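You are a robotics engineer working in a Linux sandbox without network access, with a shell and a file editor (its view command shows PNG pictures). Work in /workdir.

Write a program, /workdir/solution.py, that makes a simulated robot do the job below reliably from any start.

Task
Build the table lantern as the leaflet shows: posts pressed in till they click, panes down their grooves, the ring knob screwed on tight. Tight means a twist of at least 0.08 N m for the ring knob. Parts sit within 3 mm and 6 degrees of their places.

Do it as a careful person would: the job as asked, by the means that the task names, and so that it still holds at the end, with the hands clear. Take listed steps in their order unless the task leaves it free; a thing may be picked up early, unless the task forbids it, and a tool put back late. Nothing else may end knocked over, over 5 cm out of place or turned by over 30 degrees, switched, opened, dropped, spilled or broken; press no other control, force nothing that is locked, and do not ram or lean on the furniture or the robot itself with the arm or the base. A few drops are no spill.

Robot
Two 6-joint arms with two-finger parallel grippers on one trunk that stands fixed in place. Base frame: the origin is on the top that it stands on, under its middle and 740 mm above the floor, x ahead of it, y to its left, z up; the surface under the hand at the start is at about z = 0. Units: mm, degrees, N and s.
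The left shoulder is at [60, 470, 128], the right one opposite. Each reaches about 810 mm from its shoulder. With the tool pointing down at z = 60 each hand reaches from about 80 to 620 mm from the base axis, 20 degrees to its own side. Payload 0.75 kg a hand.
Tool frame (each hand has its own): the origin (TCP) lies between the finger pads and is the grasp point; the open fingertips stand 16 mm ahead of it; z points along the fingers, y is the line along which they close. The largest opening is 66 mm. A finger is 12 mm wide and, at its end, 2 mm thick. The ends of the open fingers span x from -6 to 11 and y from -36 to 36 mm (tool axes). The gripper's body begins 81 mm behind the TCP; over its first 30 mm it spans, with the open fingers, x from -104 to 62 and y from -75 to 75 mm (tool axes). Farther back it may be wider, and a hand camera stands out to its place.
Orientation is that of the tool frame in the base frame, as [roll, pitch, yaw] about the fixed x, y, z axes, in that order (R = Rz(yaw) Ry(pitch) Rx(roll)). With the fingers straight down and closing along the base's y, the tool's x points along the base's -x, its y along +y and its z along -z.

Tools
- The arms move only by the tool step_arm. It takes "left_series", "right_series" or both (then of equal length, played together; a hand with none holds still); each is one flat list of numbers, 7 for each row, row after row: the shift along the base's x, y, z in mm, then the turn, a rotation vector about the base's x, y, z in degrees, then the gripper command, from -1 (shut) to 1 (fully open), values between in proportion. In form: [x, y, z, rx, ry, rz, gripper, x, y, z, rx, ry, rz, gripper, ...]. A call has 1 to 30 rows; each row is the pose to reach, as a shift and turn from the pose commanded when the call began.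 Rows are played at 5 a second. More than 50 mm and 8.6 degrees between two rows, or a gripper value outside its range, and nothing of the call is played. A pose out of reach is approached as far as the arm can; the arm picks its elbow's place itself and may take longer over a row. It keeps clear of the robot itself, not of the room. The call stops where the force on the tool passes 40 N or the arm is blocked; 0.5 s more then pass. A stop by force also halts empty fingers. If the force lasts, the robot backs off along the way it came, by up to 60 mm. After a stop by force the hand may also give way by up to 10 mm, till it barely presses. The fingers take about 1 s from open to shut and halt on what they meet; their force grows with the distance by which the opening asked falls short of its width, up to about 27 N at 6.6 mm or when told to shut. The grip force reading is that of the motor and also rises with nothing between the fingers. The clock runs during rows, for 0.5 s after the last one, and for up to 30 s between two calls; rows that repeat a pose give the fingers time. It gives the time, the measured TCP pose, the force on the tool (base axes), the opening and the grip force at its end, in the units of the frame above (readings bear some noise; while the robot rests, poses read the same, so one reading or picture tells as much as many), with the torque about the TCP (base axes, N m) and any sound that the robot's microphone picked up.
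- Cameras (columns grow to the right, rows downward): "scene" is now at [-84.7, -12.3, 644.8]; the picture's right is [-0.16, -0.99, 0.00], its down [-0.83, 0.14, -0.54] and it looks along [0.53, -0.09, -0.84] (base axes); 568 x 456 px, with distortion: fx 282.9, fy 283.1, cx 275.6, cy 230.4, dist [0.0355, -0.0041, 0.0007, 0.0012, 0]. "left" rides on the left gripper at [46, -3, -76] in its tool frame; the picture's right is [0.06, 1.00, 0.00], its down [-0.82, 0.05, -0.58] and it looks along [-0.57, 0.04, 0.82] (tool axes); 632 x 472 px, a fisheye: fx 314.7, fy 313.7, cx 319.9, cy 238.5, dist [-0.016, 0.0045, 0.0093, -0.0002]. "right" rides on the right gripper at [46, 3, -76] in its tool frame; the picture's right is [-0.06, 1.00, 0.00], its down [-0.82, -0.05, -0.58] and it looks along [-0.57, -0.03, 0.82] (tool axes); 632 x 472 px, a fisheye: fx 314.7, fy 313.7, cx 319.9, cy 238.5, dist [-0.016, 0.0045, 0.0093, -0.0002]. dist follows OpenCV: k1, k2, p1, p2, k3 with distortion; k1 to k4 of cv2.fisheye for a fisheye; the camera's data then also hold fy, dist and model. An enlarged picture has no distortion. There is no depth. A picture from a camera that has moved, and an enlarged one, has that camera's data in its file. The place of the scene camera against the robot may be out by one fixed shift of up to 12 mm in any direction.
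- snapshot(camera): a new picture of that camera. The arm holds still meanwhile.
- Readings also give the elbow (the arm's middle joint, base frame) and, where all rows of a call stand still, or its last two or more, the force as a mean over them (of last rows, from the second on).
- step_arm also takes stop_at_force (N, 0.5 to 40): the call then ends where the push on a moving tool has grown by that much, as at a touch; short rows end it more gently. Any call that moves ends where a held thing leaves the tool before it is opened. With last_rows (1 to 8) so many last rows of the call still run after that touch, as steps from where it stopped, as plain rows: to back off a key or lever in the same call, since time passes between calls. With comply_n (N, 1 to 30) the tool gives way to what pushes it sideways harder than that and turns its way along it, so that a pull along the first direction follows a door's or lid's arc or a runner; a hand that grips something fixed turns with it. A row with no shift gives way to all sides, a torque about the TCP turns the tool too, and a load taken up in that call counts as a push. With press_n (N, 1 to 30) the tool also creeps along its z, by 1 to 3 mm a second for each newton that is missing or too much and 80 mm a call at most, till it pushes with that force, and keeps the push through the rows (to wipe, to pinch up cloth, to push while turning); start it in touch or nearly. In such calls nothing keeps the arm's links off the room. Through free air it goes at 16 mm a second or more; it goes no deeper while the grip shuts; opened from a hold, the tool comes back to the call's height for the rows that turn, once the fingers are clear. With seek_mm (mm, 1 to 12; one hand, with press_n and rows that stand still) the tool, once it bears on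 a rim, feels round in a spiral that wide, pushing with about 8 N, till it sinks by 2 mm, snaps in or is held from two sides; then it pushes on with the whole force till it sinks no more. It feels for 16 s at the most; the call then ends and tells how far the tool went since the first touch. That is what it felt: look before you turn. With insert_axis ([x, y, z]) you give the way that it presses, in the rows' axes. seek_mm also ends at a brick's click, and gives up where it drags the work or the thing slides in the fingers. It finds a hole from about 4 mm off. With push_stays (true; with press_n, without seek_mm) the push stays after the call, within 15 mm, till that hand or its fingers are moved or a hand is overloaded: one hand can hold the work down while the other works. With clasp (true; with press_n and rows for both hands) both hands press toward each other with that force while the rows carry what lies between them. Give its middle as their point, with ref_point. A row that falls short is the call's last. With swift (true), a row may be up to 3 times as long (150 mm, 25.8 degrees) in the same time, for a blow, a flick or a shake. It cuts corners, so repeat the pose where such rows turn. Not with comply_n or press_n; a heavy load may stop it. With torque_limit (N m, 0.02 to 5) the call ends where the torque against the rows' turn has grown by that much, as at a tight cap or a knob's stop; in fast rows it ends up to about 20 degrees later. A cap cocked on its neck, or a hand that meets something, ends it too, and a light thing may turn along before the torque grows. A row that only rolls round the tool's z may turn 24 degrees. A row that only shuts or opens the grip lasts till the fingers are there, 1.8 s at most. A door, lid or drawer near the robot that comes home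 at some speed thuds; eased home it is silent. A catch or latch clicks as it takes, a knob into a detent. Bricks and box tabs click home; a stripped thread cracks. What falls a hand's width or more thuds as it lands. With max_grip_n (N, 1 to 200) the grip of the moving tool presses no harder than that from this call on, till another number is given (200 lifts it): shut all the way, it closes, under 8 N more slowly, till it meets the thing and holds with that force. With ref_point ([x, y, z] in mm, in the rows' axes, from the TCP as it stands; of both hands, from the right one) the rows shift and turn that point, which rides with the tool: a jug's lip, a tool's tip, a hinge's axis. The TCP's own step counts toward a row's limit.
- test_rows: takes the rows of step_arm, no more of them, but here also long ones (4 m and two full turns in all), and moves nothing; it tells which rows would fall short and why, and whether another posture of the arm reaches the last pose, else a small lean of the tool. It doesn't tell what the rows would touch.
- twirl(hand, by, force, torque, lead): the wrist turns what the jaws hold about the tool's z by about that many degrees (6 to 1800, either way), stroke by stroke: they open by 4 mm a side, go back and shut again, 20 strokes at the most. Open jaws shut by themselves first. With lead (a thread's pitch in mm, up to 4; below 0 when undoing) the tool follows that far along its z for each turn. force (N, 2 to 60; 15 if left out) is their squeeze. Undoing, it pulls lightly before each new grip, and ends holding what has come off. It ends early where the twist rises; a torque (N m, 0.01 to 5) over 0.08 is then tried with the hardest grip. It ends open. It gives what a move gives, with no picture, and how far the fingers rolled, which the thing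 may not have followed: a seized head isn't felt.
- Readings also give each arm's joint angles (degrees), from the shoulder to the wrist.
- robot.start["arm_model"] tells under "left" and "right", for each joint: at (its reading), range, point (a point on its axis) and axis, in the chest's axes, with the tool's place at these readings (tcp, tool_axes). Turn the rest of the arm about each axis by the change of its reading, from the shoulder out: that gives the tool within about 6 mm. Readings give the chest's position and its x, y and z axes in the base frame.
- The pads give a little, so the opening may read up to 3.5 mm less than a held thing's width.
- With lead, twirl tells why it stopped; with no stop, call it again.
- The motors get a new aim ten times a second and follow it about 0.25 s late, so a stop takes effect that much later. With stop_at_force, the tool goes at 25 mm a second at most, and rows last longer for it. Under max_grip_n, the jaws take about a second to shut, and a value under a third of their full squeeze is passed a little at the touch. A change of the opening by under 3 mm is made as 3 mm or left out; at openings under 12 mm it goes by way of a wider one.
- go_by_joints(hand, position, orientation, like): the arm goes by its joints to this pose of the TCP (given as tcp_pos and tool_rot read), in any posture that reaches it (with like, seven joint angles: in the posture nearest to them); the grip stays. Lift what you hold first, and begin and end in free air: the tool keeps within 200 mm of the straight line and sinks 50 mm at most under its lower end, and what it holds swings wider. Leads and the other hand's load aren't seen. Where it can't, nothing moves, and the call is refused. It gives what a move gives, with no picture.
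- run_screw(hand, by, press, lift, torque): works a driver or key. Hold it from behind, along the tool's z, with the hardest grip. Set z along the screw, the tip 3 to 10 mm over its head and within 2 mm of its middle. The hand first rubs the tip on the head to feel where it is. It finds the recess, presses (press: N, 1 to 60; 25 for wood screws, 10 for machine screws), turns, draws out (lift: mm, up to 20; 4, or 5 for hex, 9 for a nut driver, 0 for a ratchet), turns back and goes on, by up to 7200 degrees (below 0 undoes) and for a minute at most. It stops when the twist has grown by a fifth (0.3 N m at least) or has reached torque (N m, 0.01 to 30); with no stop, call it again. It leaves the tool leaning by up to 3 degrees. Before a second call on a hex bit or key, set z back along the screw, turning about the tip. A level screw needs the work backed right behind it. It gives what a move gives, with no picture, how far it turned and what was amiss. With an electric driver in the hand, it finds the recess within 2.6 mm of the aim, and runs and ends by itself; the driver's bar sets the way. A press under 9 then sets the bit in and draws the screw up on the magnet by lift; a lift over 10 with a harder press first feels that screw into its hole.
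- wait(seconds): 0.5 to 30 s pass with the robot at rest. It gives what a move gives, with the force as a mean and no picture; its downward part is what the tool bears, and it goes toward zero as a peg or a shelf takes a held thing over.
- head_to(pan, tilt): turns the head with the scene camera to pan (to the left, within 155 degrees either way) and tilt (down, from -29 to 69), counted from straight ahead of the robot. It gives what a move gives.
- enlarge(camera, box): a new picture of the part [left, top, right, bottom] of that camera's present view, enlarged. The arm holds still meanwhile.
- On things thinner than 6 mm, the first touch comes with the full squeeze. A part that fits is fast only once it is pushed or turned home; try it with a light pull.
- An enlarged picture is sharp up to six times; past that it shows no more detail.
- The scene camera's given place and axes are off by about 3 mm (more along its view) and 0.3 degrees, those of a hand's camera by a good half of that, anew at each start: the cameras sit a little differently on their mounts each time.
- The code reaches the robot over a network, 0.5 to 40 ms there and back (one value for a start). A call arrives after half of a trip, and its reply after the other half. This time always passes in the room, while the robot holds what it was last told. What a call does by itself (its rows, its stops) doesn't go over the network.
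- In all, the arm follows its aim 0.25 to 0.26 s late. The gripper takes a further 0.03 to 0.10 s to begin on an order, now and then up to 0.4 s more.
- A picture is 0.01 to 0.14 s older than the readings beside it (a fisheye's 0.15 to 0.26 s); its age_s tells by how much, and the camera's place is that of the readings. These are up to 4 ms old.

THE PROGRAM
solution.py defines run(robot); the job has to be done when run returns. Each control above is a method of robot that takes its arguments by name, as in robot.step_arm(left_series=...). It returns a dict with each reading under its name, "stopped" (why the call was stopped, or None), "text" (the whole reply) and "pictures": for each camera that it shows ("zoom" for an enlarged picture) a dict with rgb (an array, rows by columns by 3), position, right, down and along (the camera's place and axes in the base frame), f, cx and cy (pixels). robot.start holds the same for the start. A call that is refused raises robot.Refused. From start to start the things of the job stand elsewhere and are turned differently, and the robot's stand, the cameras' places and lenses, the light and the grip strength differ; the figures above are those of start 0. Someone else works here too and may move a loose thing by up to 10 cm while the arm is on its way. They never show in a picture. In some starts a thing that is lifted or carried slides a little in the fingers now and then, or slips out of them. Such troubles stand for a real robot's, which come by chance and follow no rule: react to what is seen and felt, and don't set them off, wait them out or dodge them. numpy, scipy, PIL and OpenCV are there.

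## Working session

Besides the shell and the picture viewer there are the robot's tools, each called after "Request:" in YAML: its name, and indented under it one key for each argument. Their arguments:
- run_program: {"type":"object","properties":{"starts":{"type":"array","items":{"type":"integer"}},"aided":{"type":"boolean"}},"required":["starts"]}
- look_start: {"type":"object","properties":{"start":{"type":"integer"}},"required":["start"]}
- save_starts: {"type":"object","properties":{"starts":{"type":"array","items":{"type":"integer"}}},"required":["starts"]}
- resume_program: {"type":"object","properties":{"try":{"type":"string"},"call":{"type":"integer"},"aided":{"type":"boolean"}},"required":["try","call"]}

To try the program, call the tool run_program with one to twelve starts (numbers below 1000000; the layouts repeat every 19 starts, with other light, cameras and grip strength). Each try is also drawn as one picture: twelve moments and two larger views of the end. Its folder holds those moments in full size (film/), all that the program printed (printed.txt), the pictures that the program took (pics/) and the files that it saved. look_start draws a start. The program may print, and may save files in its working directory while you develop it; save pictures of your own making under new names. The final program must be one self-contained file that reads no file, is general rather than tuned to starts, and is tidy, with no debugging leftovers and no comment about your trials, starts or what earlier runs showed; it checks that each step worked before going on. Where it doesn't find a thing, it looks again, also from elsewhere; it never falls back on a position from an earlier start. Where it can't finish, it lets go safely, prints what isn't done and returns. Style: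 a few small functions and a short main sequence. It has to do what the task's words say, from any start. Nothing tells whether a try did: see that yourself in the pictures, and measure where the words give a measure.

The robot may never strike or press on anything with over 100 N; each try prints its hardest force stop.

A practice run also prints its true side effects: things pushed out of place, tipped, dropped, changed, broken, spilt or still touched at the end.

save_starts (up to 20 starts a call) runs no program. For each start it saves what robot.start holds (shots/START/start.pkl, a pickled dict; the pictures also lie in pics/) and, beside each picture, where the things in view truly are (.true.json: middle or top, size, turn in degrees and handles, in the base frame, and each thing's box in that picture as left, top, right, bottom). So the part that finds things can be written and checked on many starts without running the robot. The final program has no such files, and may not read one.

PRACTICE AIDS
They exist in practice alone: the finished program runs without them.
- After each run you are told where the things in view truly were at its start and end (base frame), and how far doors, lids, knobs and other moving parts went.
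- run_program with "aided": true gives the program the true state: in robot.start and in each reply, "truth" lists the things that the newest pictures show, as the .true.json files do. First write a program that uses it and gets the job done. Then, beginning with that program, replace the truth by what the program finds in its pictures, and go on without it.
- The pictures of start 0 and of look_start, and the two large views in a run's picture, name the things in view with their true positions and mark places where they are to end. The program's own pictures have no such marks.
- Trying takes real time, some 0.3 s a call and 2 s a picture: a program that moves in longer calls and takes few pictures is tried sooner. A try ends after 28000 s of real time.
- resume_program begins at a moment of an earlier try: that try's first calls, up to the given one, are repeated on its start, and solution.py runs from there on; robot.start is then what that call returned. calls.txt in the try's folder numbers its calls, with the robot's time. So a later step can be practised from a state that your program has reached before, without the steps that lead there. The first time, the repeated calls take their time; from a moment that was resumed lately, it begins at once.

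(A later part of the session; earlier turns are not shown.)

```bash
cd /workdir && for n in 0 2 4 5 7 8 10; do echo "=== $n"; grep -E "TRUTH|RESULT|scoop|TROUBLE|DROP" runs/052_start$n/log.txt | cut -c1-240; done
```

```text
=== 0
 DROP at row 6 of 30 [427.7 290.5 193.6]
 TROUBLE dropped for practice c213
 TRUTH 6 [([430.0, 307.0, 27.0], -2.0, 90)]
 TROUBLE the right hand has no place to look from c231
 TROUBLE the right hand has no place to look from c255
 TROUBLE the right hand has no place to look from c258
 TROUBLE cannot find the pane c258
 TROUBLE the right hand has no place to look from c270
 TROUBLE the right hand has no place to look from c294
 TROUBLE the right hand has no place to look from c297
 TROUBLE the right hand has no place to look from c300
 TROUBLE cannot find the pane c300
 RESULT 6 failed cannot find the pane
 DROP at row 8 of 20 [385.5 252.9 272.7]
 TROUBLE dropped for practice c311
 TRUTH 7 [([430.0, 307.0, 27.0], -2.0, 90), ([320.0, 412.0, 2.0], 48.0, 90)]
 TROUBLE no hand can bring the pane to its place c338
 TROUBLE no hand can get under the pane c338
 TROUBLE no hand can bring the pane to its place c350
 TROUBLE no hand can get under the pane c350
 RESULT 7 failed no hand can get under the pane
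 DROP at row 8 of 27 [492.6 171.1 317. ]
 TROUBLE dropped for practice c359
 TRUTH 8 [([430.0, 307.0, 27.0], -2.0, 90), ([320.0, 412.0, 2.0], 48.0, 90), ([499.0, 200.0, 48.0], -67.0, 66)]
 TROUBLE the pane sticks c421
 TROUBLE the pane sticks c455
 TROUBLE the pane sticks c494
 TROUBLE the pane sticks c537
 RESULT 8 failed the pane sticks
 DROP at row 4 of 12 [352.5  98.9 243.2]
 TROUBLE dropped for practice c560
 TRUTH 9 [([430.0, 307.0, 27.0], -2.0, 90), ([320.0, 412.0, 2.0], 48.0, 90), ([422.0, 195.0, 72.0], -2.0, 14), ([459.0, 87.0, 18.0], -123.0, 97)]
 TROUBLE no hand can bring the pane to its place c593
 TROUBLE no hand can get under the pane c593
 TROUBLE no hand can bring the pane to its place c605
 TROUBLE no hand can get under the pane c605
 RESULT 9 failed no hand can get under the pane
=== 2
 DROP at row 7 of 31 [320.  418.7 183.1]
 TROUBLE dropped for practice c178
 TRUTH 6 [([232.0, 416.0, 19.0], -77.0, 104)]
 TROUBLE the right hand has no place to look from c199
 TROUBLE no hand can bring the pane to its place c214
    dbg scoop left slant 40 hold [0 0 1 2]
 TROUBLE the right is not where it was expected c257
 TROUBLE the left hand has no place to look from c280
 RESULT 6 ok after 3
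 DROP at row 11 of 22 [407.9 224.  322.3]
 TROUBLE dropped for practice c328
 TRUTH 7 [([251.0, 131.0, 81.0], -136.0, 180), ([416.0, 205.0, 35.0], -90.0, 53)]
 TROUBLE no hand can bring the pane to its place c361
    dbg scoop left slant 50 hold [3 1 0 3]
 TROUBLE the pane is not in the fingers c373
 TROUBLE no hand can bring the pane to its place c403
    dbg scoop left slant 60 hold [0 2 0 2]
 RESULT 7 ok after 3
 DROP at row 3 of 25 [371.2 260.8 156.5]
 TROUBLE dropped for practice c493
 TRUTH 8 [([251.0, 131.0, 81.0], -136.0, 180), ([407.0, 202.0, 9.0], 176.0, 90)]
 TROUBLE no hand can bring the pane to its place c526
    dbg scoop left slant -40 hold [0 0 1 3]
 RESULT 8 ok after 2
 DROP at row 8 of 13 [339.7 152.9 245.5]
 TROUBLE dropped for practice c597
 TRUTH 9 [([251.0, 131.0, 81.0], -136.0, 180), ([320.0, 59.0, 81.0], -136.0, 180), ([414.0, 44.0, 18.0], 175.0, 90)]
 TROUBLE no hand can bring the pane to its place c636
    dbg scoop right slant -60 hold [2 1 1 1]
 TROUBLE the left hand has no place to look from c666
 TROUBLE the right is not where it was expected c668
 TROUBLE the left hand has no place to look from c690
 RESULT 9 ok after 3
=== 4
 DROP at row 7 of 14 [240.4  55.6 224.3]
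 TROUBLE dropped for practice c222
 TRUTH 6 [([282.0, 86.0, 18.0], -119.0, 90)]
 TROUBLE no hand can bring the pane to its place c273
    dbg scoop left slant -50 hold [3 2 1 2]
 TROUBLE the left hand has no place to look from c309
 RESULT 6 ok after 2
 DROP at row 3 of 26 [319.1 391.6 198.3]
 TROUBLE dropped for practice c356
 TRUTH 7 [([420.0, 464.0, 2.0], -70.0, 90), ([228.0, 23.0, 81.0], -13.0, 180)]
 TROUBLE no hand can bring the pane to its place c389
 TROUBLE no hand can get under the pane c389
 TROUBLE no hand can bring the pane to its place c404
 TROUBLE no hand can get under the pane c404
 RESULT 7 failed no hand can get under the pane
 DROP at row 5 of 18 [285.5   8.9 234. ]
 TROUBLE dropped for practice c427
 TRUTH 8 [([420.0, 464.0, 2.0], -70.0, 90), ([385.0, -20.0, 62.0], 64.0, 51), ([228.0, 23.0, 81.0], -13.0, 180)]
 TROUBLE the right hand has no place to look from c460
 TROUBLE the right hand has no place to look from c495
 TROUBLE cannot find the pane c495
 TROUBLE the right hand has no place to look from c522
 TROUBLE the right hand has no place to look from c546
 TROUBLE cannot find the pane c546
 RESULT 8 failed cannot find the pane
 DROP at row 9 of 18 [283.2  67.1 236.8]
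 TROUBLE dropped for practice c555
 TRUTH 9 [([420.0, 464.0, 2.0], -70.0, 90), ([385.0, -20.0, 62.0], 64.0, 51), ([287.0, 101.0, 16.0], 12.0, 90), ([228.0, 23.0, 81.0], -13.0, 180)]
 TROUBLE no hand can bring the pane to its place c600
    dbg scoop left slant -60 hold [3 2 1 2]
 TROUBLE the right hand has no place to look from c626
 RESULT 9 ok after 2
=== 5
 TROUBLE the base is not where it was expected c32
 DROP at row 6 of 29 [571.3 315.4 298.9]
 TROUBLE dropped for practice c207
 TRUTH 6 [([512.0, 350.0, 39.0], 0.0, 90)]
 TROUBLE no hand can bring the pane to its place c240
    dbg scoop left slant -60 hold [1 2 0 2]
 TROUBLE the right hand has no place to look from c266
 RESULT 6 ok after 2
 DROP at row 10 of 22 [451.2 119.  311.4]
 TROUBLE dropped for practice c312
 TRUTH 7 [([222.0, 79.0, 81.0], 78.0, 180), ([463.0, 146.0, 17.0], 20.0, 74)]
 TROUBLE no hand can bring the pane to its place c345
    dbg scoop right slant 60 hold [3 1 1 3]
 TROUBLE the left hand has no place to look from c374
 RESULT 7 ok after 2
 DROP at row 12 of 25 [473.3 208.3 342.9]
 TROUBLE dropped for practice c416
 TRUTH 8 [([222.0, 79.0, 81.0], 78.0, 180), ([458.0, 41.0, 2.0], 172.0, 90)]
 TROUBLE no hand can bring the pane to its place c449
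 TROUBLE no hand can get under the pane c449
 TROUBLE no hand can bring the pane to its place c464
 TROUBLE no hand can get under the pane c464
 RESULT 8 failed no hand can get under the pane
 DROP at row 6 of 13 [296.6 119.8 264.1]
 TROUBLE dropped for practice c473
 TRUTH 9 [([222.0, 79.0, 81.0], 78.0, 180), ([458.0, 41.0, 2.0], 172.0, 90), ([443.0, 159.0, 16.0], -96.0, 90)]
 TROUBLE no hand can bring the pane to its place c512
    dbg scoop left slant -50 hold [3 0 1 1]
 TROUBLE the left arm was stopped in row 4 (left hand): the held thing left the tool; the commanded pose is now the measured one c521
 TROUBLE no hand can bring the pane to its place c557
 TROUBLE no hand can get under the pane c557
 RESULT 9 failed no hand can get under the pane
=== 7
 TROUBLE the left arm was stopped in row 5 (left hand): the held thing left the tool; the commanded pose is now the measured one c143
 DROP at row 9 of 29 [389.2 235.5 226.1]
 TROUBLE dropped for practice c251
 TRUTH 6 [([376.0, 454.0, 2.0], 66.0, 90)]
 TROUBLE no hand can bring the pane to its place c278
 TROUBLE no hand can get under the pane c278
 TROUBLE no hand can bring the pane to its place c290
 TROUBLE no hand can get under the pane c290
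 RESULT 6 failed no hand can get under the pane
 DROP at row 11 of 20 [343.3  63.2 283.1]
 TROUBLE dropped for practice c299
 TRUTH 7 [([376.0, 454.0, 2.0], 66.0, 90), ([425.0, 26.0, 2.0], -179.0, 90)]
 TROUBLE no hand can bring the pane to its place c326
 TROUBLE no hand can get under the pane c326
 TROUBLE no hand can bring the pane to its place c338
 TROUBLE no hand can get under the pane c338
 RESULT 7 failed no hand can get under the pane
 DROP at row 9 of 29 [399.6 136.7 223.6]
 TROUBLE dropped for practice c347
 TRUTH 8 [([376.0, 454.0, 2.0], 66.0, 90), ([425.0, 26.0, 2.0], -179.0, 90), ([296.0, 163.0, 26.0], -113.0, 91)]
 TROUBLE no hand can bring the pane to its place c374
    dbg scoop left slant -60 hold [1 2 1 2]
 RESULT 8 ok after 2
 DROP at row 5 of 12 [312.   93.4 270.1]
 TROUBLE dropped for practice c446
 TRUTH 9 [([376.0, 454.0, 2.0], 66.0, 90), ([425.0, 26.0, 1.0], -179.0, 90), ([318.0, 22.0, 81.0], -123.0, 180), ([419.0, 24.0, 8.0], -160.0, 88)]
 TROUBLE no hand can bring the pane to its place c484
 TROUBLE no hand can get under the pane c484
 TROUBLE no hand can bring the pane to its place c496
 TROUBLE no hand can get under the pane c496
 RESULT 9 failed no hand can get under the pane
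=== 8
 DROP at row 7 of 21 [334.9 368.8 278.5]
 TROUBLE dropped for practice c198
 TRUTH 6 [([493.0, 569.0, 2.0], 170.0, 90)]
 TROUBLE the right hand has no place to look from c243
 TROUBLE the right hand has no place to look from c246
 TROUBLE cannot find the pane c246
 TROUBLE the right hand has no place to look from c289
 TROUBLE the right hand has no place to look from c292
 TROUBLE cannot find the pane c292
 RESULT 6 failed cannot find the pane
 DROP at row 9 of 28 [338.1 312.1 227.2]
 TROUBLE dropped for practice c301
 TRUTH 7 [([493.0, 569.0, 2.0], 170.0, 90), ([300.0, 287.0, 26.0], -36.0, 103)]
 TROUBLE no hand can bring the pane to its place c340
    dbg scoop left slant 50 hold [0 2 0 3]
 TROUBLE the right hand has no place to look from c364
 RESULT 7 ok after 2
 DROP at row 4 of 20 [377.8 231.1 183.2]
 TROUBLE dropped for practice c425
 TRUTH 8 [([493.0, 569.0, 2.0], 170.0, 90), ([207.0, 71.0, 81.0], 75.0, 180), ([493.0, 280.0, 2.0], 116.0, 90)]
 TROUBLE the right hand has no place to look from c476
 TROUBLE cannot find the pane c476
 TROUBLE the left hand has no place to look from c515
 TROUBLE the right hand has no place to look from c524
 TROUBLE cannot find the pane c524
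 RESULT 8 failed cannot find the pane
 DROP at row 10 of 23 [357.8  90.4 239.7]
 TROUBLE dropped for practice c534
 TRUTH 9 [([493.0, 569.0, 2.0], 170.0, 90), ([207.0, 71.0, 81.0], 75.0, 180), ([493.0, 280.0, 2.0], 116.0, 90), ([480.0, 9.0, 33.0], -180.0, 90)]
 TROUBLE no hand can bring the pane to its place c567
 TROUBLE no hand can get under the pane c567
 TROUBLE no hand can bring the pane to its place c582
 TROUBLE no hand can get under the pane c582
 RESULT 9 failed no hand can get under the pane
=== 10
 DROP at row 8 of 18 [272.4 223.9 300.3]
 TROUBLE dropped for practice c276
 TRUTH 6 [([310.0, 260.0, 27.0], -9.0, 90)]
 TROUBLE the right hand has no place to look from c321
 TROUBLE the right hand has no place to look from c324
 TROUBLE the right hand has no place to look from c327
 TROUBLE cannot find the pane c327
 TROUBLE the right hand has no place to look from c372
 TROUBLE cannot find the pane c372
 RESULT 6 failed cannot find the pane
 DROP at row 8 of 25 [341.6 235.8 245.9]
 TROUBLE dropped for practice c381
 TRUTH 7 [([310.0, 260.0, 27.0], -9.0, 90), ([321.0, 232.0, 30.0], -31.0, 90)]
 TROUBLE no hand can bring the pane to its place c408
    dbg scoop left slant -60 hold [0 2 1 2]
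 TROUBLE the pane is not in the fingers c419
 TROUBLE no hand can bring the pane to its place c443
    dbg scoop left slant -60 hold [3 2 1 2]
 TROUBLE the right hand has no place to look from c471
 RESULT 7 ok after 3
 DROP at row 9 of 19 [255.4 -41.3 245.3]
 TROUBLE dropped for practice c531
 TRUTH 8 [([310.0, 259.0, 27.0], -8.0, 90), ([192.0, -14.0, 81.0], 79.0, 180), ([272.0, -18.0, 75.0], 113.0, 28)]
 TROUBLE the right hand has no place to look from c570
 TROUBLE the left hand has no place to look from c581
 TROUBLE cannot find the pane c581
 TROUBLE the left hand has no place to look from c613
 TROUBLE the left hand has no place to look from c624
 TROUBLE cannot find the pane c624
 RESULT 8 failed cannot find the pane
 DROP at row 4 of 20 [360.3  43.4 200.5]
 TROUBLE dropped for practice c633
 TRUTH 9 [([310.0, 259.0, 27.0], -8.0, 90), ([192.0, -14.0, 81.0], 79.0, 180), ([272.0, -18.0, 75.0], 113.0, 28), ([374.0, -30.0, 2.0], 180.0, 90)]
 TROUBLE no hand can bring the pane to its place c660
 TROUBLE no hand can get under the pane c660
 TROUBLE no hand can bring the pane to its place c672
 TROUBLE no hand can get under the pane c672
 RESULT 9 failed no hand can get under the pane
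```

```bash
cd /workdir && grep -n "== 4" -A22 runs/052_start9/log.txt | cut -c1-220; sed -n 172,196p runs/052_start9/calls.txt | cut -c1-200; cat mont.py | head -30; cat fits.sh
```

```text
194:== 4 post c167 t299 r811
195- way 1.4 [('left', [2.0, 0.0, 91.0, 0.0, 170.0, 0.0])]
196-  [102 c171] left>post board 0.84 n806 d[-0.3 -0.6 -0.1 -0.   0.3  0. ] chi1 sd[0.6 0.2 0.7 0.1 0.2 0.2]
197-  [103 c171] left>post 0.92 n267 d[0.  0.  0.2 0.  0.  0.1] chi0 sd[0.5 0.3 0.7 0.1 0.2 0.8]
198-  [104 c174] left>post board 0.83 n615 d[-1.6  1.3 -1.3  0.   0.3  0.2] chi6 sd[0.5 0.2 0.4 0.1 0.2 0.2]
199-  [105 c174] left>post 0.90 n306 d[-0.1 -0.  -0.1 -0.   0.1 -0. ] chi0 sd[0.4 0.2 0.3 0.1 0.2 0.7]
200- grabbed gap 15.4 hold err [ 0.5  0.  -0.1  0.   0.5 -0. ] grip 23.5
201- lifted 15.4 [0.5, -0.1, -2.5] [-0.05, 0.02, -0.03] c177 t327 r840
202- put_in c177 t327 r840
203- peer right [ 32.3   8.  106.   32.6  61.1 -88. ]
204-  [106 c180] left>base 0.81 n587 d[-0.4  0.   0.7 -0.3 -0.1  0. ] chi1 sd[0.4 0.3 0.8 0.3 0.2 0.2]
205-  [107 c180] left>post 0.23/0.27 n292 d[ 3.8 -1.   0.2 -0.4 -0.2 -0. ] chi7 sd[2.7 0.7 1.6 0.4 1.5 0.5] NO
206-  [108 c181] right>base 0.73/0.73 n829 d[ 0.  -1.  -0.3  0.   0.1 -0. ] chi1 sd[0.7 0.7 0.7 0.3 0.2 0.3]
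207-  [109 c181] right>post 0.67/0.68 n202 d[ 8.  -4.3 -1.6 -2.  -8.5  0.6] chi54 sd[2.1 0.8 1.9 0.4 1.2 0.6]
208- hover [ 13.8 -18.1  22.3  -0.4  -1.   -2. ] q [-62.9  36.1  53.5  -2.8  86.3  39.5]
209-  [110 c187] left>base 0.80 n568 d[ 0.2  0.3  0.6 -0.2 -0.1 -0.1] chi1 sd[0.3 0.2 0.7 0.3 0.2 0.2]
210-  [111 c187] left>post 0.38/0.88 n327 d[-25.2   1.9  -7.5   1.   15.2   0.1] chi18 sd[0.7 0.2 0.6 0.2 0.5 0.5]
211-  [112 c188] right>base 0.76 n1051 d[ 1.  -0.3  0.4  0.2 -0.  -0.2] chi3 sd[0.4 0.5 0.5 0.2 0.2 0.2]
212-  [113 c188] right>post 0.95 n323 d[-0.6  0.5  0.4  0.3  0.2  0.1] chi2 sd[0.7 0.5 0.8 0.3 0.5 0.5]
213- hover [-4.4  1.6 10.6  0.   0.7  0.4] q [-56.6  27.7  69.8 -13.3  69.3  46.6]
214-Traceback (most recent call last):
215-  File "solution.py", line 2027, in run
216-    try: go_on(Counted(robot),STATE) if STATE else _run(Counted(robot))
172 319.4 s step_arm
173 321.6 s step_arm
174 321.6 s enlarge
175 323.1 s step_arm
176 324.6 s step_arm
177 326.9 s step_arm
178 332.6 s step_arm
179 338.1 s step_arm
180 338.2 s enlarge
181 339.0 s enlarge
182 341.6 s step_arm
183 342.9 s step_arm
184 344.2 s step_arm
185 345.5 s step_arm
186 346.8 s step_arm
187 346.9 s enlarge
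188 347.7 s enlarge
189 350.2 s step_arm
190 351.3 s step_arm
191 352.4 s step_arm
192 353.5 s step_arm
193 354.6 s step_arm
import sys,cv2,numpy as np
# usage: mont.py out cols scale files...
out=sys.argv[1];cols=int(sys.argv[2]);sc=float(sys.argv[3]);fs=sys.argv[4:]
ims=[cv2.imread(f) for f in fs]
h=max(i.shape[0] for i in ims);w=max(i.shape[1] for i in ims)
T=[]
for f,i in zip(fs,ims):
    t=np.zeros((h,w,3),np.uint8);t[:i.shape[0],:i.shape[1]]=i
    t=cv2.resize(t,None,fx=sc,fy=sc,interpolation=cv2.INTER_CUBIC if sc>1 else cv2.INTER_AREA)
    cv2.putText(t,f.split('/')[-1],(3,14),0,0.45,(0,255,255),1);T.append(t)
while len(T)%cols:T.append(T[0]*0)
cv2.imwrite(out,np.vstack([np.hstack(T[i:i+cols]) for i in range(0,len(T),cols)]))
#!/bin/bash
# fits.sh run cols scale n1 n2 ...
d=$(ls -d /workdir/runs/$1* | head -1); c=$2; s=$3; shift 3; f=""
for n in "$@"; do f="$f $d/fits/$(printf %03d $((10#$n))).jpg"; done
python3 /workdir/mont.py /tmp/m.png $c $s $f
```

```bash
cd /workdir && cat src/c_vision.py src/e_world.py
```

```text
# ---------------------------------------------------------------- fitting shapes to pictures

BINS = 12


class View:
    """An undistorted picture, its camera's pose and, by direction, the edge nearest to each pixel."""

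    def __init__(self, picture, pose):
        self.pose, self.rgb = pose, picture['rgb']
        self.f, self.centre = picture['f'], np.array([picture['cx'], picture['cy']])
        self.size = np.array(self.rgb.shape[1::-1])
        self.use(*find_edges(self.rgb))

    def use(self, place, angle):
        self.edges, self.angles = np.vstack([place, [[1e4, 1e4]]]).astype(np.float32), angle
        self.nearest = np.full((BINS, *self.rgb.shape[:2]), -1, np.int32)
        pixel = np.clip(np.rint(place).astype(int), 0, self.size - 1)
        for b in range(BINS):
            chosen = np.flatnonzero(np.abs((angle - b * 180 / BINS + 90) % 180 - 90) < 17)
            if len(chosen):
                index = np.full(self.rgb.shape[:2], -1, np.int32)
                index[pixel[chosen, 1], pixel[chosen, 0]] = chosen
                _, label = cv2.distanceTransformWithLabels((index < 0).astype(np.uint8), cv2.DIST_L2, 5,
                                                           labelType=cv2.DIST_LABEL_PIXEL)
                self.nearest[b] = index[index >= 0][label - 1]

    def leave_out(self, placed):
        """Forgets the edges that these pairs of a shape and its pose account for."""
        keep = np.ones(len(self.angles), bool)
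        for shape, T in placed:
            points, along = visible(self, shape, T, placed, 3000)
            pixels, ahead = (self.project(apply(T, p)) for p in (points, points + along))
            for (du, dv), near in zip(ahead - pixels, KDTree(self.edges[:-1]).query_ball_point(pixels, 3.5)):
                keep[near] &= np.abs(np.cos(np.radians(self.angles[near]) - np.arctan2(dv, du))) > 0.3
        self.use(self.edges[:-1][keep], self.angles[keep])

    def pixels(self, in_camera):
        return self.f * in_camera[..., :2] / np.maximum(in_camera[..., 2:], 1.0) + self.centre

    def project(self, points):
        return self.pixels(apply(inv(self.pose), points))

    def inside(self, pixels, margin=4):
        return ((pixels > margin) & (pixels < self.size - 1 - margin)).all(-1)

    def to_edge(self, pixels, normals):
        """The way from each pixel to the nearest edge that runs across its normal."""
        b = np.rint(np.arctan2(normals[..., 1], normals[..., 0]) * (BINS / np.pi)).astype(int) % BINS
        at = np.clip(pixels + 0.5, 0, self.size - 1).astype(int)
        return self.edges[self.nearest[b, at[..., 1], at[..., 0]]] - pixels


def find_edges(rgb):
    """Sub-pixel places of a picture's colour edges and the directions of their normals."""
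    smooth = cv2.GaussianBlur(np.log(rgb.astype(np.float32) + 25), (0, 0), 1.0)
    gx, gy = (cv2.Scharr(smooth, -1, *d, scale=1 / 32) for d in ((1, 0), (0, 1)))
    xx, xy, yy = ((a * b).mean(2) for a, b in ((gx, gx), (gx, gy), (gy, gy)))
    strength = np.sqrt((xx + yy + np.hypot(xx - yy, 2 * xy)) / 2)
    xx, xy, yy = (cv2.GaussianBlur(m, (0, 0), 1.2) for m in (xx, xy, yy))
    angle = np.arctan2(2 * xy, xx - yy) / 2
    u, v = np.meshgrid(*(np.arange(n, dtype=np.float32) for n in rgb.shape[1::-1]))
    nu, nv = np.cos(angle), np.sin(angle)
    before, after = (cv2.remap(strength, u + s * nu, v + s * nv, cv2.INTER_LINEAR,
                               borderMode=cv2.BORDER_REPLICATE) for s in (-1, 1))
    clear = np.hypot(xx - yy, 2 * xy) > 0.7 * (xx + yy)
    on = (strength > before) & (strength >= after) & clear & (strength > max(0.012, 3 * np.median(strength)))
    step = (after - before)[on] / (2 * (2 * strength - before - after)[on])
    return np.c_[u[on] + step * nu[on], v[on] + step * nv[on]], np.degrees(angle[on])


def visible(view, shape, T, others, most):
    """Edge points and their directions, in the shape's frame, that the view shows of it at pose T."""
    eye = (inv(T) @ view.pose)[:3, 3]
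    sight = shape.points - eye
    sight /= norm(sight, axis=1, keepdims=True)
    first, second = np.einsum('nij,nj->in', shape.faces, sight)
    edge_on = (shape.faces.prod(1).sum(1) < -0.99) & (np.abs(first) < 0.22)
    keep = (~shape.round | (first * second < 0)) & ~edge_on & (norm(np.cross(shape.along, sight), axis=1) > 0.1)
    keep &= view.inside(view.project(apply(T, shape.points))) & (apply(inv(view.pose) @ T, shape.points)[:, 2] > 20)
    index = np.flatnonzero(keep)[::1 + keep.sum() // (6 * most)]
    for other, place in ((shape, T), *others):
        into = inv(place) @ T
        index = index[~other.hides(apply(into, eye), apply(into, shape.points[index]))]
    cell = (view.project(apply(T, shape.points[index])) // 4).astype(int)
    index = index[np.sort(np.unique(cell @ [1, 4096], return_index=True)[1])]
    index = index[np.linspace(0, len(index) - 1, min(most, len(index))).astype(int)]
    return shape.points[index], shape.along[index]


def misfit(view, samples, poses, slopes=True):
    """For each pose and edge point: the distance to the picture's edge, its part along the normal,
    and how that part changes with a twist of the shape."""
    points, along = (s.astype(np.float32) for s in samples)
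    M = (inv(view.pose) @ poses).astype(np.float32)
    back = M[:, :3, :3].transpose(0, 2, 1)
    p, d = points @ back + M[:, None, :3, 3], along @ back
    depth = np.maximum(p[..., 2:], 1.0)
    ray = p[..., :2] / depth
    normal = (d[..., :2] - ray * d[..., 2:])[..., ::-1] * np.float32([-1, 1])
    normal /= np.hypot(normal[..., :1], normal[..., 1:]) + 1e-9
    way = view.to_edge(view.f * ray + view.centre.astype(np.float32), normal)
    across = (way * normal).sum(-1)
    distance = np.maximum(np.abs(across), np.hypot(way[..., 0], way[..., 1]) - 1.5)
    if not slopes:
        return distance
    pull = (np.concatenate([normal, -(normal * ray).sum(-1, keepdims=True)], -1) * (view.f / depth)) @ M[:, :3, :3]
    return distance, across, np.concatenate([pull, np.radians(np.cross(points, pull))], -1)


def poses_of(T, twists):
    P = np.tile(np.eye(4), (len(twists), 1, 1))
    P[:, :3, :3] = Rotation.from_rotvec(twists[:, 3:], degrees=True).as_matrix()
    P[:, :3, 3] = twists[:, :3]
    return T @ P


def match(distance, reach):
    """The share of the edge points that lie within about this reach (pixels) of an edge."""
    return np.exp(-(distance / reach) ** 2 / 2).mean(1)


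def descend(view, samples, T, prior, twists, reaches):
    """Draws each of the twists of T to the edges within ever shorter reach."""
    for reach in reaches:
        distance, across, slope = (x.astype(float) for x in misfit(view, samples, poses_of(T, twists)))
        weight = 1 / (1 + (distance / reach) ** 2) ** 2
        pull = (slope * weight[..., None]).transpose(0, 2, 1) / (reach ** 2 * max(1, distance.shape[1] / 150))
        sureness = pull @ slope
        twists = twists + np.linalg.solve(sureness + prior, pull @ across[..., None] - prior @ twists[..., None])[..., 0]
    return twists, match(distance, reach), sureness


Fit = collections.namedtuple('Fit', 'pose score sureness count', defaults=(0.0, None, 0))


def fit(view, shape, T, cov, others, tries=2500):
    """The shape's pose near T, the share of its edges found there, the pose's inverse covariance and the number
    of edge points in view; cov is the covariance of T's error as a twist in the shape's frame."""
    samples, prior, random = visible(view, shape, T, others, 200), inv(cov), np.random.default_rng(0)
    if len(samples[0]) < 20:
        return Fit(T)
    slope = misfit(view, samples, T[None])[2][0]
    reach = np.clip(np.sqrt(np.mean((slope @ cov * slope).sum(1))) / 4, 2, 14)
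    twists = random.multivariate_normal(np.zeros(6), cov, tries, method='cholesky')
    score = match(misfit(view, [s[::2] for s in samples], poses_of(T, twists), False), reach)
    twists = np.vstack([np.zeros(6), twists[np.argsort(-score)[:60]]])
    twists, score, _ = descend(view, samples, T, prior, twists, np.geomspace(1.5 * reach, 1.5, 9))
    for count in (40, 20):
        best = twists[np.argmax(score - 0.004 * (twists @ prior * twists).sum(1))]
        samples = visible(view, shape, T @ pose_of(best), others, 500)
        if len(samples[0]) < 20:
            return Fit(T)
        sureness = descend(view, samples, T, prior, best[None], [4.0])[2][0]
        twists = np.vstack([best, random.multivariate_normal(best, inv(sureness / 30 + prior), count, method='cholesky')])
        twists, score, sureness = descend(view, samples, T, prior, twists, [3, 2, 1.5, 1, 1, 1])
    i = np.argmax(score - 0.004 * (twists @ prior * twists).sum(1))
    return Fit(T @ pose_of(twists[i]), score[i], sureness[i], len(samples[0]))


def likely_poses(view, shape, rests, spots):
    """These poses, each moved to where it suits the view best within 80 mm of each spot; the likeliest first."""
    steps, likely = np.array(list(itertools.product(range(-78, 80, 4), repeat=2))), []
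    for (x, y), rest in itertools.product(spots, rests):
        poses = np.tile(shift(x, y) @ rest, (len(steps), 1, 1))
        samples = visible(view, shape, poses[0], (), 64)
        if len(samples[0]) >= 20:
            poses[:, :2, 3] += steps
            poses = poses[np.argsort(-match(misfit(view, [s[::4] for s in samples], poses, False), 3.5))[:80]]
            score = match(misfit(view, samples, poses, False), 3.5)
            likely.append((score.max(), poses[score.argmax()]))
    return [T for _, T in sorted(likely, key=lambda c: -c[0])[:200]]


def search_fallen(view, shape, spot, others):
    """Fits of a shape that has fallen near a spot, where it may lean on others or lie on them."""
    corners, boxes, fits = box_points(shape), boxes_of(others), []
    rests = poses_of(np.eye(4), np.c_[np.zeros((1500, 3)), Rotation.random(1500, 0).as_rotvec(degrees=True)])
    rests[:, :3, 3] = -np.c_[(rests[:, :3, :3] @ shape.middle)[:, :2], apply(rests, corners)[..., 2].min(1)]
    for T in likely_poses(view, shape, rests, square(80, 0, *spot[:2])[:, :2])[:40]:
        for _ in range(2):
            sight = view.pose[:3, 3] - apply(T, shape.middle)
            sight = np.r_[sight / norm(sight), 0, 0, 0]
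            nearer = poses_of(np.eye(4), np.outer(np.arange(0, 200, 3), sight)) @ T
            T = nearer[np.argmax(box_gaps(apply(nearer, corners), boxes).min(1) > -3)]
            found = fit(view, shape, T, turned(T, spread(4, 6) + np.outer(sight, sight) * 200, shape.middle), others, 400)
            T = found.pose
            if found.score < 0.35:
                break
        if box_gaps(apply(T, corners), boxes).min() > -7:
            fits.append(found)
    return fits


def search(view, shape, rests, others):
    """Where on the table, and in which of these resting poses, a shape fits best; and that fit."""
    likely = [T for T in likely_poses(view, shape, rests, itertools.product(range(20, 680, 160), range(-480, 481, 160)))
              if box_gaps(apply(T, shape.points.mean(0, keepdims=True)), boxes_of(others)) > 1]
    fits = [(T, fit(view, shape, T, turned(T, spread([3, 3, 6], [0.7, 0.7, 5])), others, 200)) for T in likely[:16]]
    return max(fits, key=lambda c: c[1].score, default=(None, Fit(None)))


# ---------------------------------------------------------------- what is known of all poses

class Node:
    """A frame that rides on a parent frame. The belief holds the covariance of its error."""

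    def __init__(self, belief, parent, local, cov):
        self.belief, self.parent, self.local = belief, parent, local
        self.at = slice(len(belief.cov), len(belief.cov) + len(cov))
        belief.cov = block_diag(belief.cov, cov)
        belief.nodes.append(self)

    @property
    def pose(self):
        return self.local if self.parent is None else self.parent.pose @ self.local

    def own_slopes(self):
        return np.eye(6)

    def slopes(self):
        """This frame's twist for a change of each of the belief's unknowns."""
        J = np.zeros((6, len(self.belief.cov))) if self.parent is None else carry(inv(self.local)) @ self.parent.slopes()
        J[:, self.at] = self.own_slopes()
        return J

    def correct(self, step):
        self.local = self.local @ pose_of(step)

    def doubt(self, cov):
        self.belief.cov[self.at, self.at] += cov

    def put(self, parent, local, cov):
        """Forgets what was known of this frame."""
        self.parent, self.local = parent, local
        self.belief.cov[self.at] = self.belief.cov[:, self.at] = 0
        self.doubt(cov)

    def attach(self, parent):
        """Lets it ride on another frame from where it is now."""
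        A = np.eye(len(self.belief.cov))
        self.local, A[self.at] = self.belief.relate(parent, self)
        self.parent, self.belief.cov = parent, A @ self.belief.cov @ A.T


class Joints(Node):
    """An arm's linkage, whose true angles differ from the readings by errors that depend on the posture."""

    def __init__(self, belief, linkage):
        spreads = np.repeat([1.3, 0.4, 0.4, 0.6], 6)
        super().__init__(belief, None, np.eye(4), np.diag(spreads ** 2))
        self.linkage, self.errors, self.reading, self.q = linkage, np.zeros(len(spreads)), None, None

    def terms(self, q):
        terms = np.ones(6), np.sin(np.radians(q)), np.cos(np.radians(q)), self.linkage.loads(q)
        return np.hstack([np.diag(t) for t in terms])

    def reading_at(self, q):
        return q - self.terms(q - self.q + self.reading) @ self.errors

    def own_slopes(self):
        return self.linkage.slopes(self.q) @ self.terms(self.reading)

    def correct(self, step=0.0):
        self.errors = self.errors + step
        self.q = self.reading + self.terms(self.reading) @ self.errors
        self.local = self.linkage.tool(self.q)


class Belief:
    """A Kalman filter over the poses of the arms, the cameras and the things."""

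    def __init__(self):
        self.nodes, self.cov = [], np.zeros((0, 0))

    def things(self):
        return [node for node in self.nodes if isinstance(node, Thing)]

    def relate(self, a, b):
        """The pose of b on a (None: the base frame), and its slopes."""
        if a is None:
            return b.pose, b.slopes()
        T = inv(a.pose) @ b.pose
        return T, b.slopes() - carry(inv(T)) @ a.slopes()

    def error(self, a, b):
        """The covariance of b's pose on a."""
        J = self.relate(a, b)[1]
        return J @ self.cov @ J.T

    def learn(self, a, b, measured, sureness):
        """Takes in a measured pose of b on a, with its inverse covariance."""
        total = np.zeros(len(self.cov))
        for _ in range(3):
            T, J = self.relate(a, b)
            gain = self.cov @ J.T @ np.linalg.solve(np.eye(6) + sureness @ J @ self.cov @ J.T, sureness)
            step = gain @ (twist_of(inv(T) @ measured) + J @ total) - total
            total += step
            for node in self.nodes:
                node.correct(step[node.at])
        cov = self.cov - gain @ J @ self.cov
        self.cov = (cov + cov.T) / 2


class Thing(Node):
    def __init__(self, belief, name, shape, parent=None, local=np.eye(4), cov=np.zeros((6, 6))):
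        super().__init__(belief, parent, local, cov)
        self.name, self.shape = name, shape

    def family(self):
        """Itself and the things that ride on it."""
        return [self] + [t for child in self.belief.things() if child.parent is self for t in child.family()]

    def slack(self):
        """The covariance of the twist by which it may have moved unseen."""
        return spread(1, 1)

    def whole(self):
        """Its shape with all that rides on it, but for what is transparent."""
        S = Shape()
        for thing in self.family():
            if thing is self or thing.shape.solids:
                S.add(thing.shape, inv(self.pose) @ thing.pose)
        return S


def camera_pose(picture):
    T = shift(*picture['position'])
    T[:3, :3] = Rotation.from_matrix(np.array([picture[k] for k in ('right', 'down', 'along')]).T).as_matrix()
    return T


def stitched(tiles, f):
    """One picture of focal length f, put together from enlarged pictures of one camera."""
    starts = [-np.array([t['cx'], t['cy']]) * f / t['f'] for t in tiles]
    low = np.min(starts, 0)
    size = np.max([s + np.multiply(t['rgb'].shape[1::-1], f / t['f']) for s, t in zip(starts, tiles)], 0) - low
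    rgb = np.zeros((int(size[1]), int(size[0]), 3), np.uint8)
    for start, t in zip(starts, tiles):
        move = np.c_[np.eye(2) * f / t['f'], start - low]
        cv2.warpAffine(t['rgb'], move, rgb.shape[1::-1], rgb, borderMode=cv2.BORDER_TRANSPARENT)
    return dict(rgb=rgb, f=f, cx=-low[0], cy=-low[1])


FOUND = 0.5     # the share of a thing's edges that a picture must show


class Camera(Node):
    def __init__(self, belief, robot, name, parent, local, cov):
        super().__init__(belief, parent, local, cov)
        self.robot, self.name, self.data = robot, name, robot.start['pictures'][name]

    def view(self, points, f=0):
        """An enlarged picture of these points (None if they are out of sight), of focal length f if one is given."""
        p, size = apply(inv(self.pose), points), self.data['rgb'].shape[1::-1]
        off = np.hypot(p[:, 0], p[:, 1]) + 1e-9
        angle = np.arctan2(off, p[:, 2])
        radius = self.data['f'] * (angle if self.parent else np.tan(angle))
        pixels = (p[:, :2] * (radius / off)[:, None] + [self.data['cx'], self.data['cy']])[angle < 0.95]
        low, high = np.clip([pixels.min(0, initial=1e4), pixels.max(0, initial=0)], 0, size)
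        if min(high - low) < 8:
            return None
        counts = np.ceil((high - low) / size * f / self.data['f']).clip(1).astype(int)
        boxes = [np.clip(low + (high - low) * np.add(cell, [[0], [1]]) / counts + [[-8], [8]], 0, size)
                 for cell in np.ndindex(*counts)]
        tiles = [self.robot.enlarge(camera=self.name, box=box.astype(int).ravel().tolist())['pictures']['zoom']
                 for box in boxes]
        if self.parent:
            self.parent.track(camera_pose(tiles[0]) @ inv(self.parent.mount), self.parent.joints.reading)
        return View(stitched(tiles, f) if f else tiles[0], self.pose)

    def others(self, thing):
        return [(t.shape, t.pose) for t in self.belief.things() if t not in thing.family()]

    def see(self, view, thing, least=FOUND):
        """Fits the thing, with what rides on it, to the view and learns from that; tells whether it was found."""
        view.pose, shape = self.pose, thing.whole()
        cov = 3 * self.belief.error(self, thing) + spread(0.3, 0.2)
        found = fit(view, shape, thing.pose, cov, self.others(thing))
        if 0 < found.score < 0.75:
            moved = fit(view, shape, thing.pose, cov + thing.slack(), self.others(thing))
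            if moved.score > max(found.score + 0.12, FOUND + 0.05):
                thing.doubt(thing.slack())
                found = moved
        return self.learn(thing, found, least)

    def learn(self, thing, found, least=FOUND):
        if found.score >= least:
            self.belief.learn(self, thing, inv(self.pose) @ found.pose, found.sureness / 12)
        return found.score >= least

    def discover(self, view, part):
        """Searches the whole view for a part that rests on the table; tells whether it was found."""
        view.pose = self.pose
        rest, found = search(view, part.whole(), part.rests(), self.others(part))
        if found.score < part.kind.likeness:
            return False
        part.put(None, rest, turned(rest, spread([10, 10, 0.2], [0.1, 0.1, 6])))
        return self.learn(part, found)

    def guesses(self, view, part):
        """The few likeliest poses of a fallen part, each with its covariance."""
        others = self.others(part)
        view.leave_out(others)
        rest, flat = search(view, part.shape, part.rests(), others)
        ranked = [(found, 1, found.pose, spread(6, 6)) for found in search_fallen(view, part.shape, part.fell, others)]
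        ranked.append((flat, 1.25, rest, spread([7, 7, 0.2], [0.1, 0.1, 5])))
        guesses = []
        for found, weight, T, cov in sorted(ranked, key=lambda c: c[1] * c[0].count * (0.35 - c[0].score)):
            corners = apply(T, box_points(part.shape)) if found.score > 0.42 else None
            if corners is not None and all(cdist(corners, apply(U, box_points(part.shape))).min(1).max() > 20 for U, _ in guesses):
                guesses.append((T, turned(T, cov, part.shape.middle)))
        return guesses[:3]

    def view_of(self, *things):
        """An enlarged picture of where the things may be."""
        points = []
        for thing in things:
            unsure = 2.5 * np.sqrt(np.diag(self.belief.error(self, thing))[:3]) + 6
            points += [apply(thing.pose, thing.whole().points[::8] + unsure * corner)
                       for corner in itertools.product((-1, 1), repeat=3)]
        return self.view(np.vstack(points))

    def look(self, *things):
        """Looks at the things in one picture; tells for each whether it was found."""
        view = self.view_of(*things)
        return [view is not None and self.see(view, thing) for thing in things]
```

```bash
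cd /workdir && ./fits.sh 052_start9 3 0.75 105 107 109 111 113
```

```text
(no output)
```

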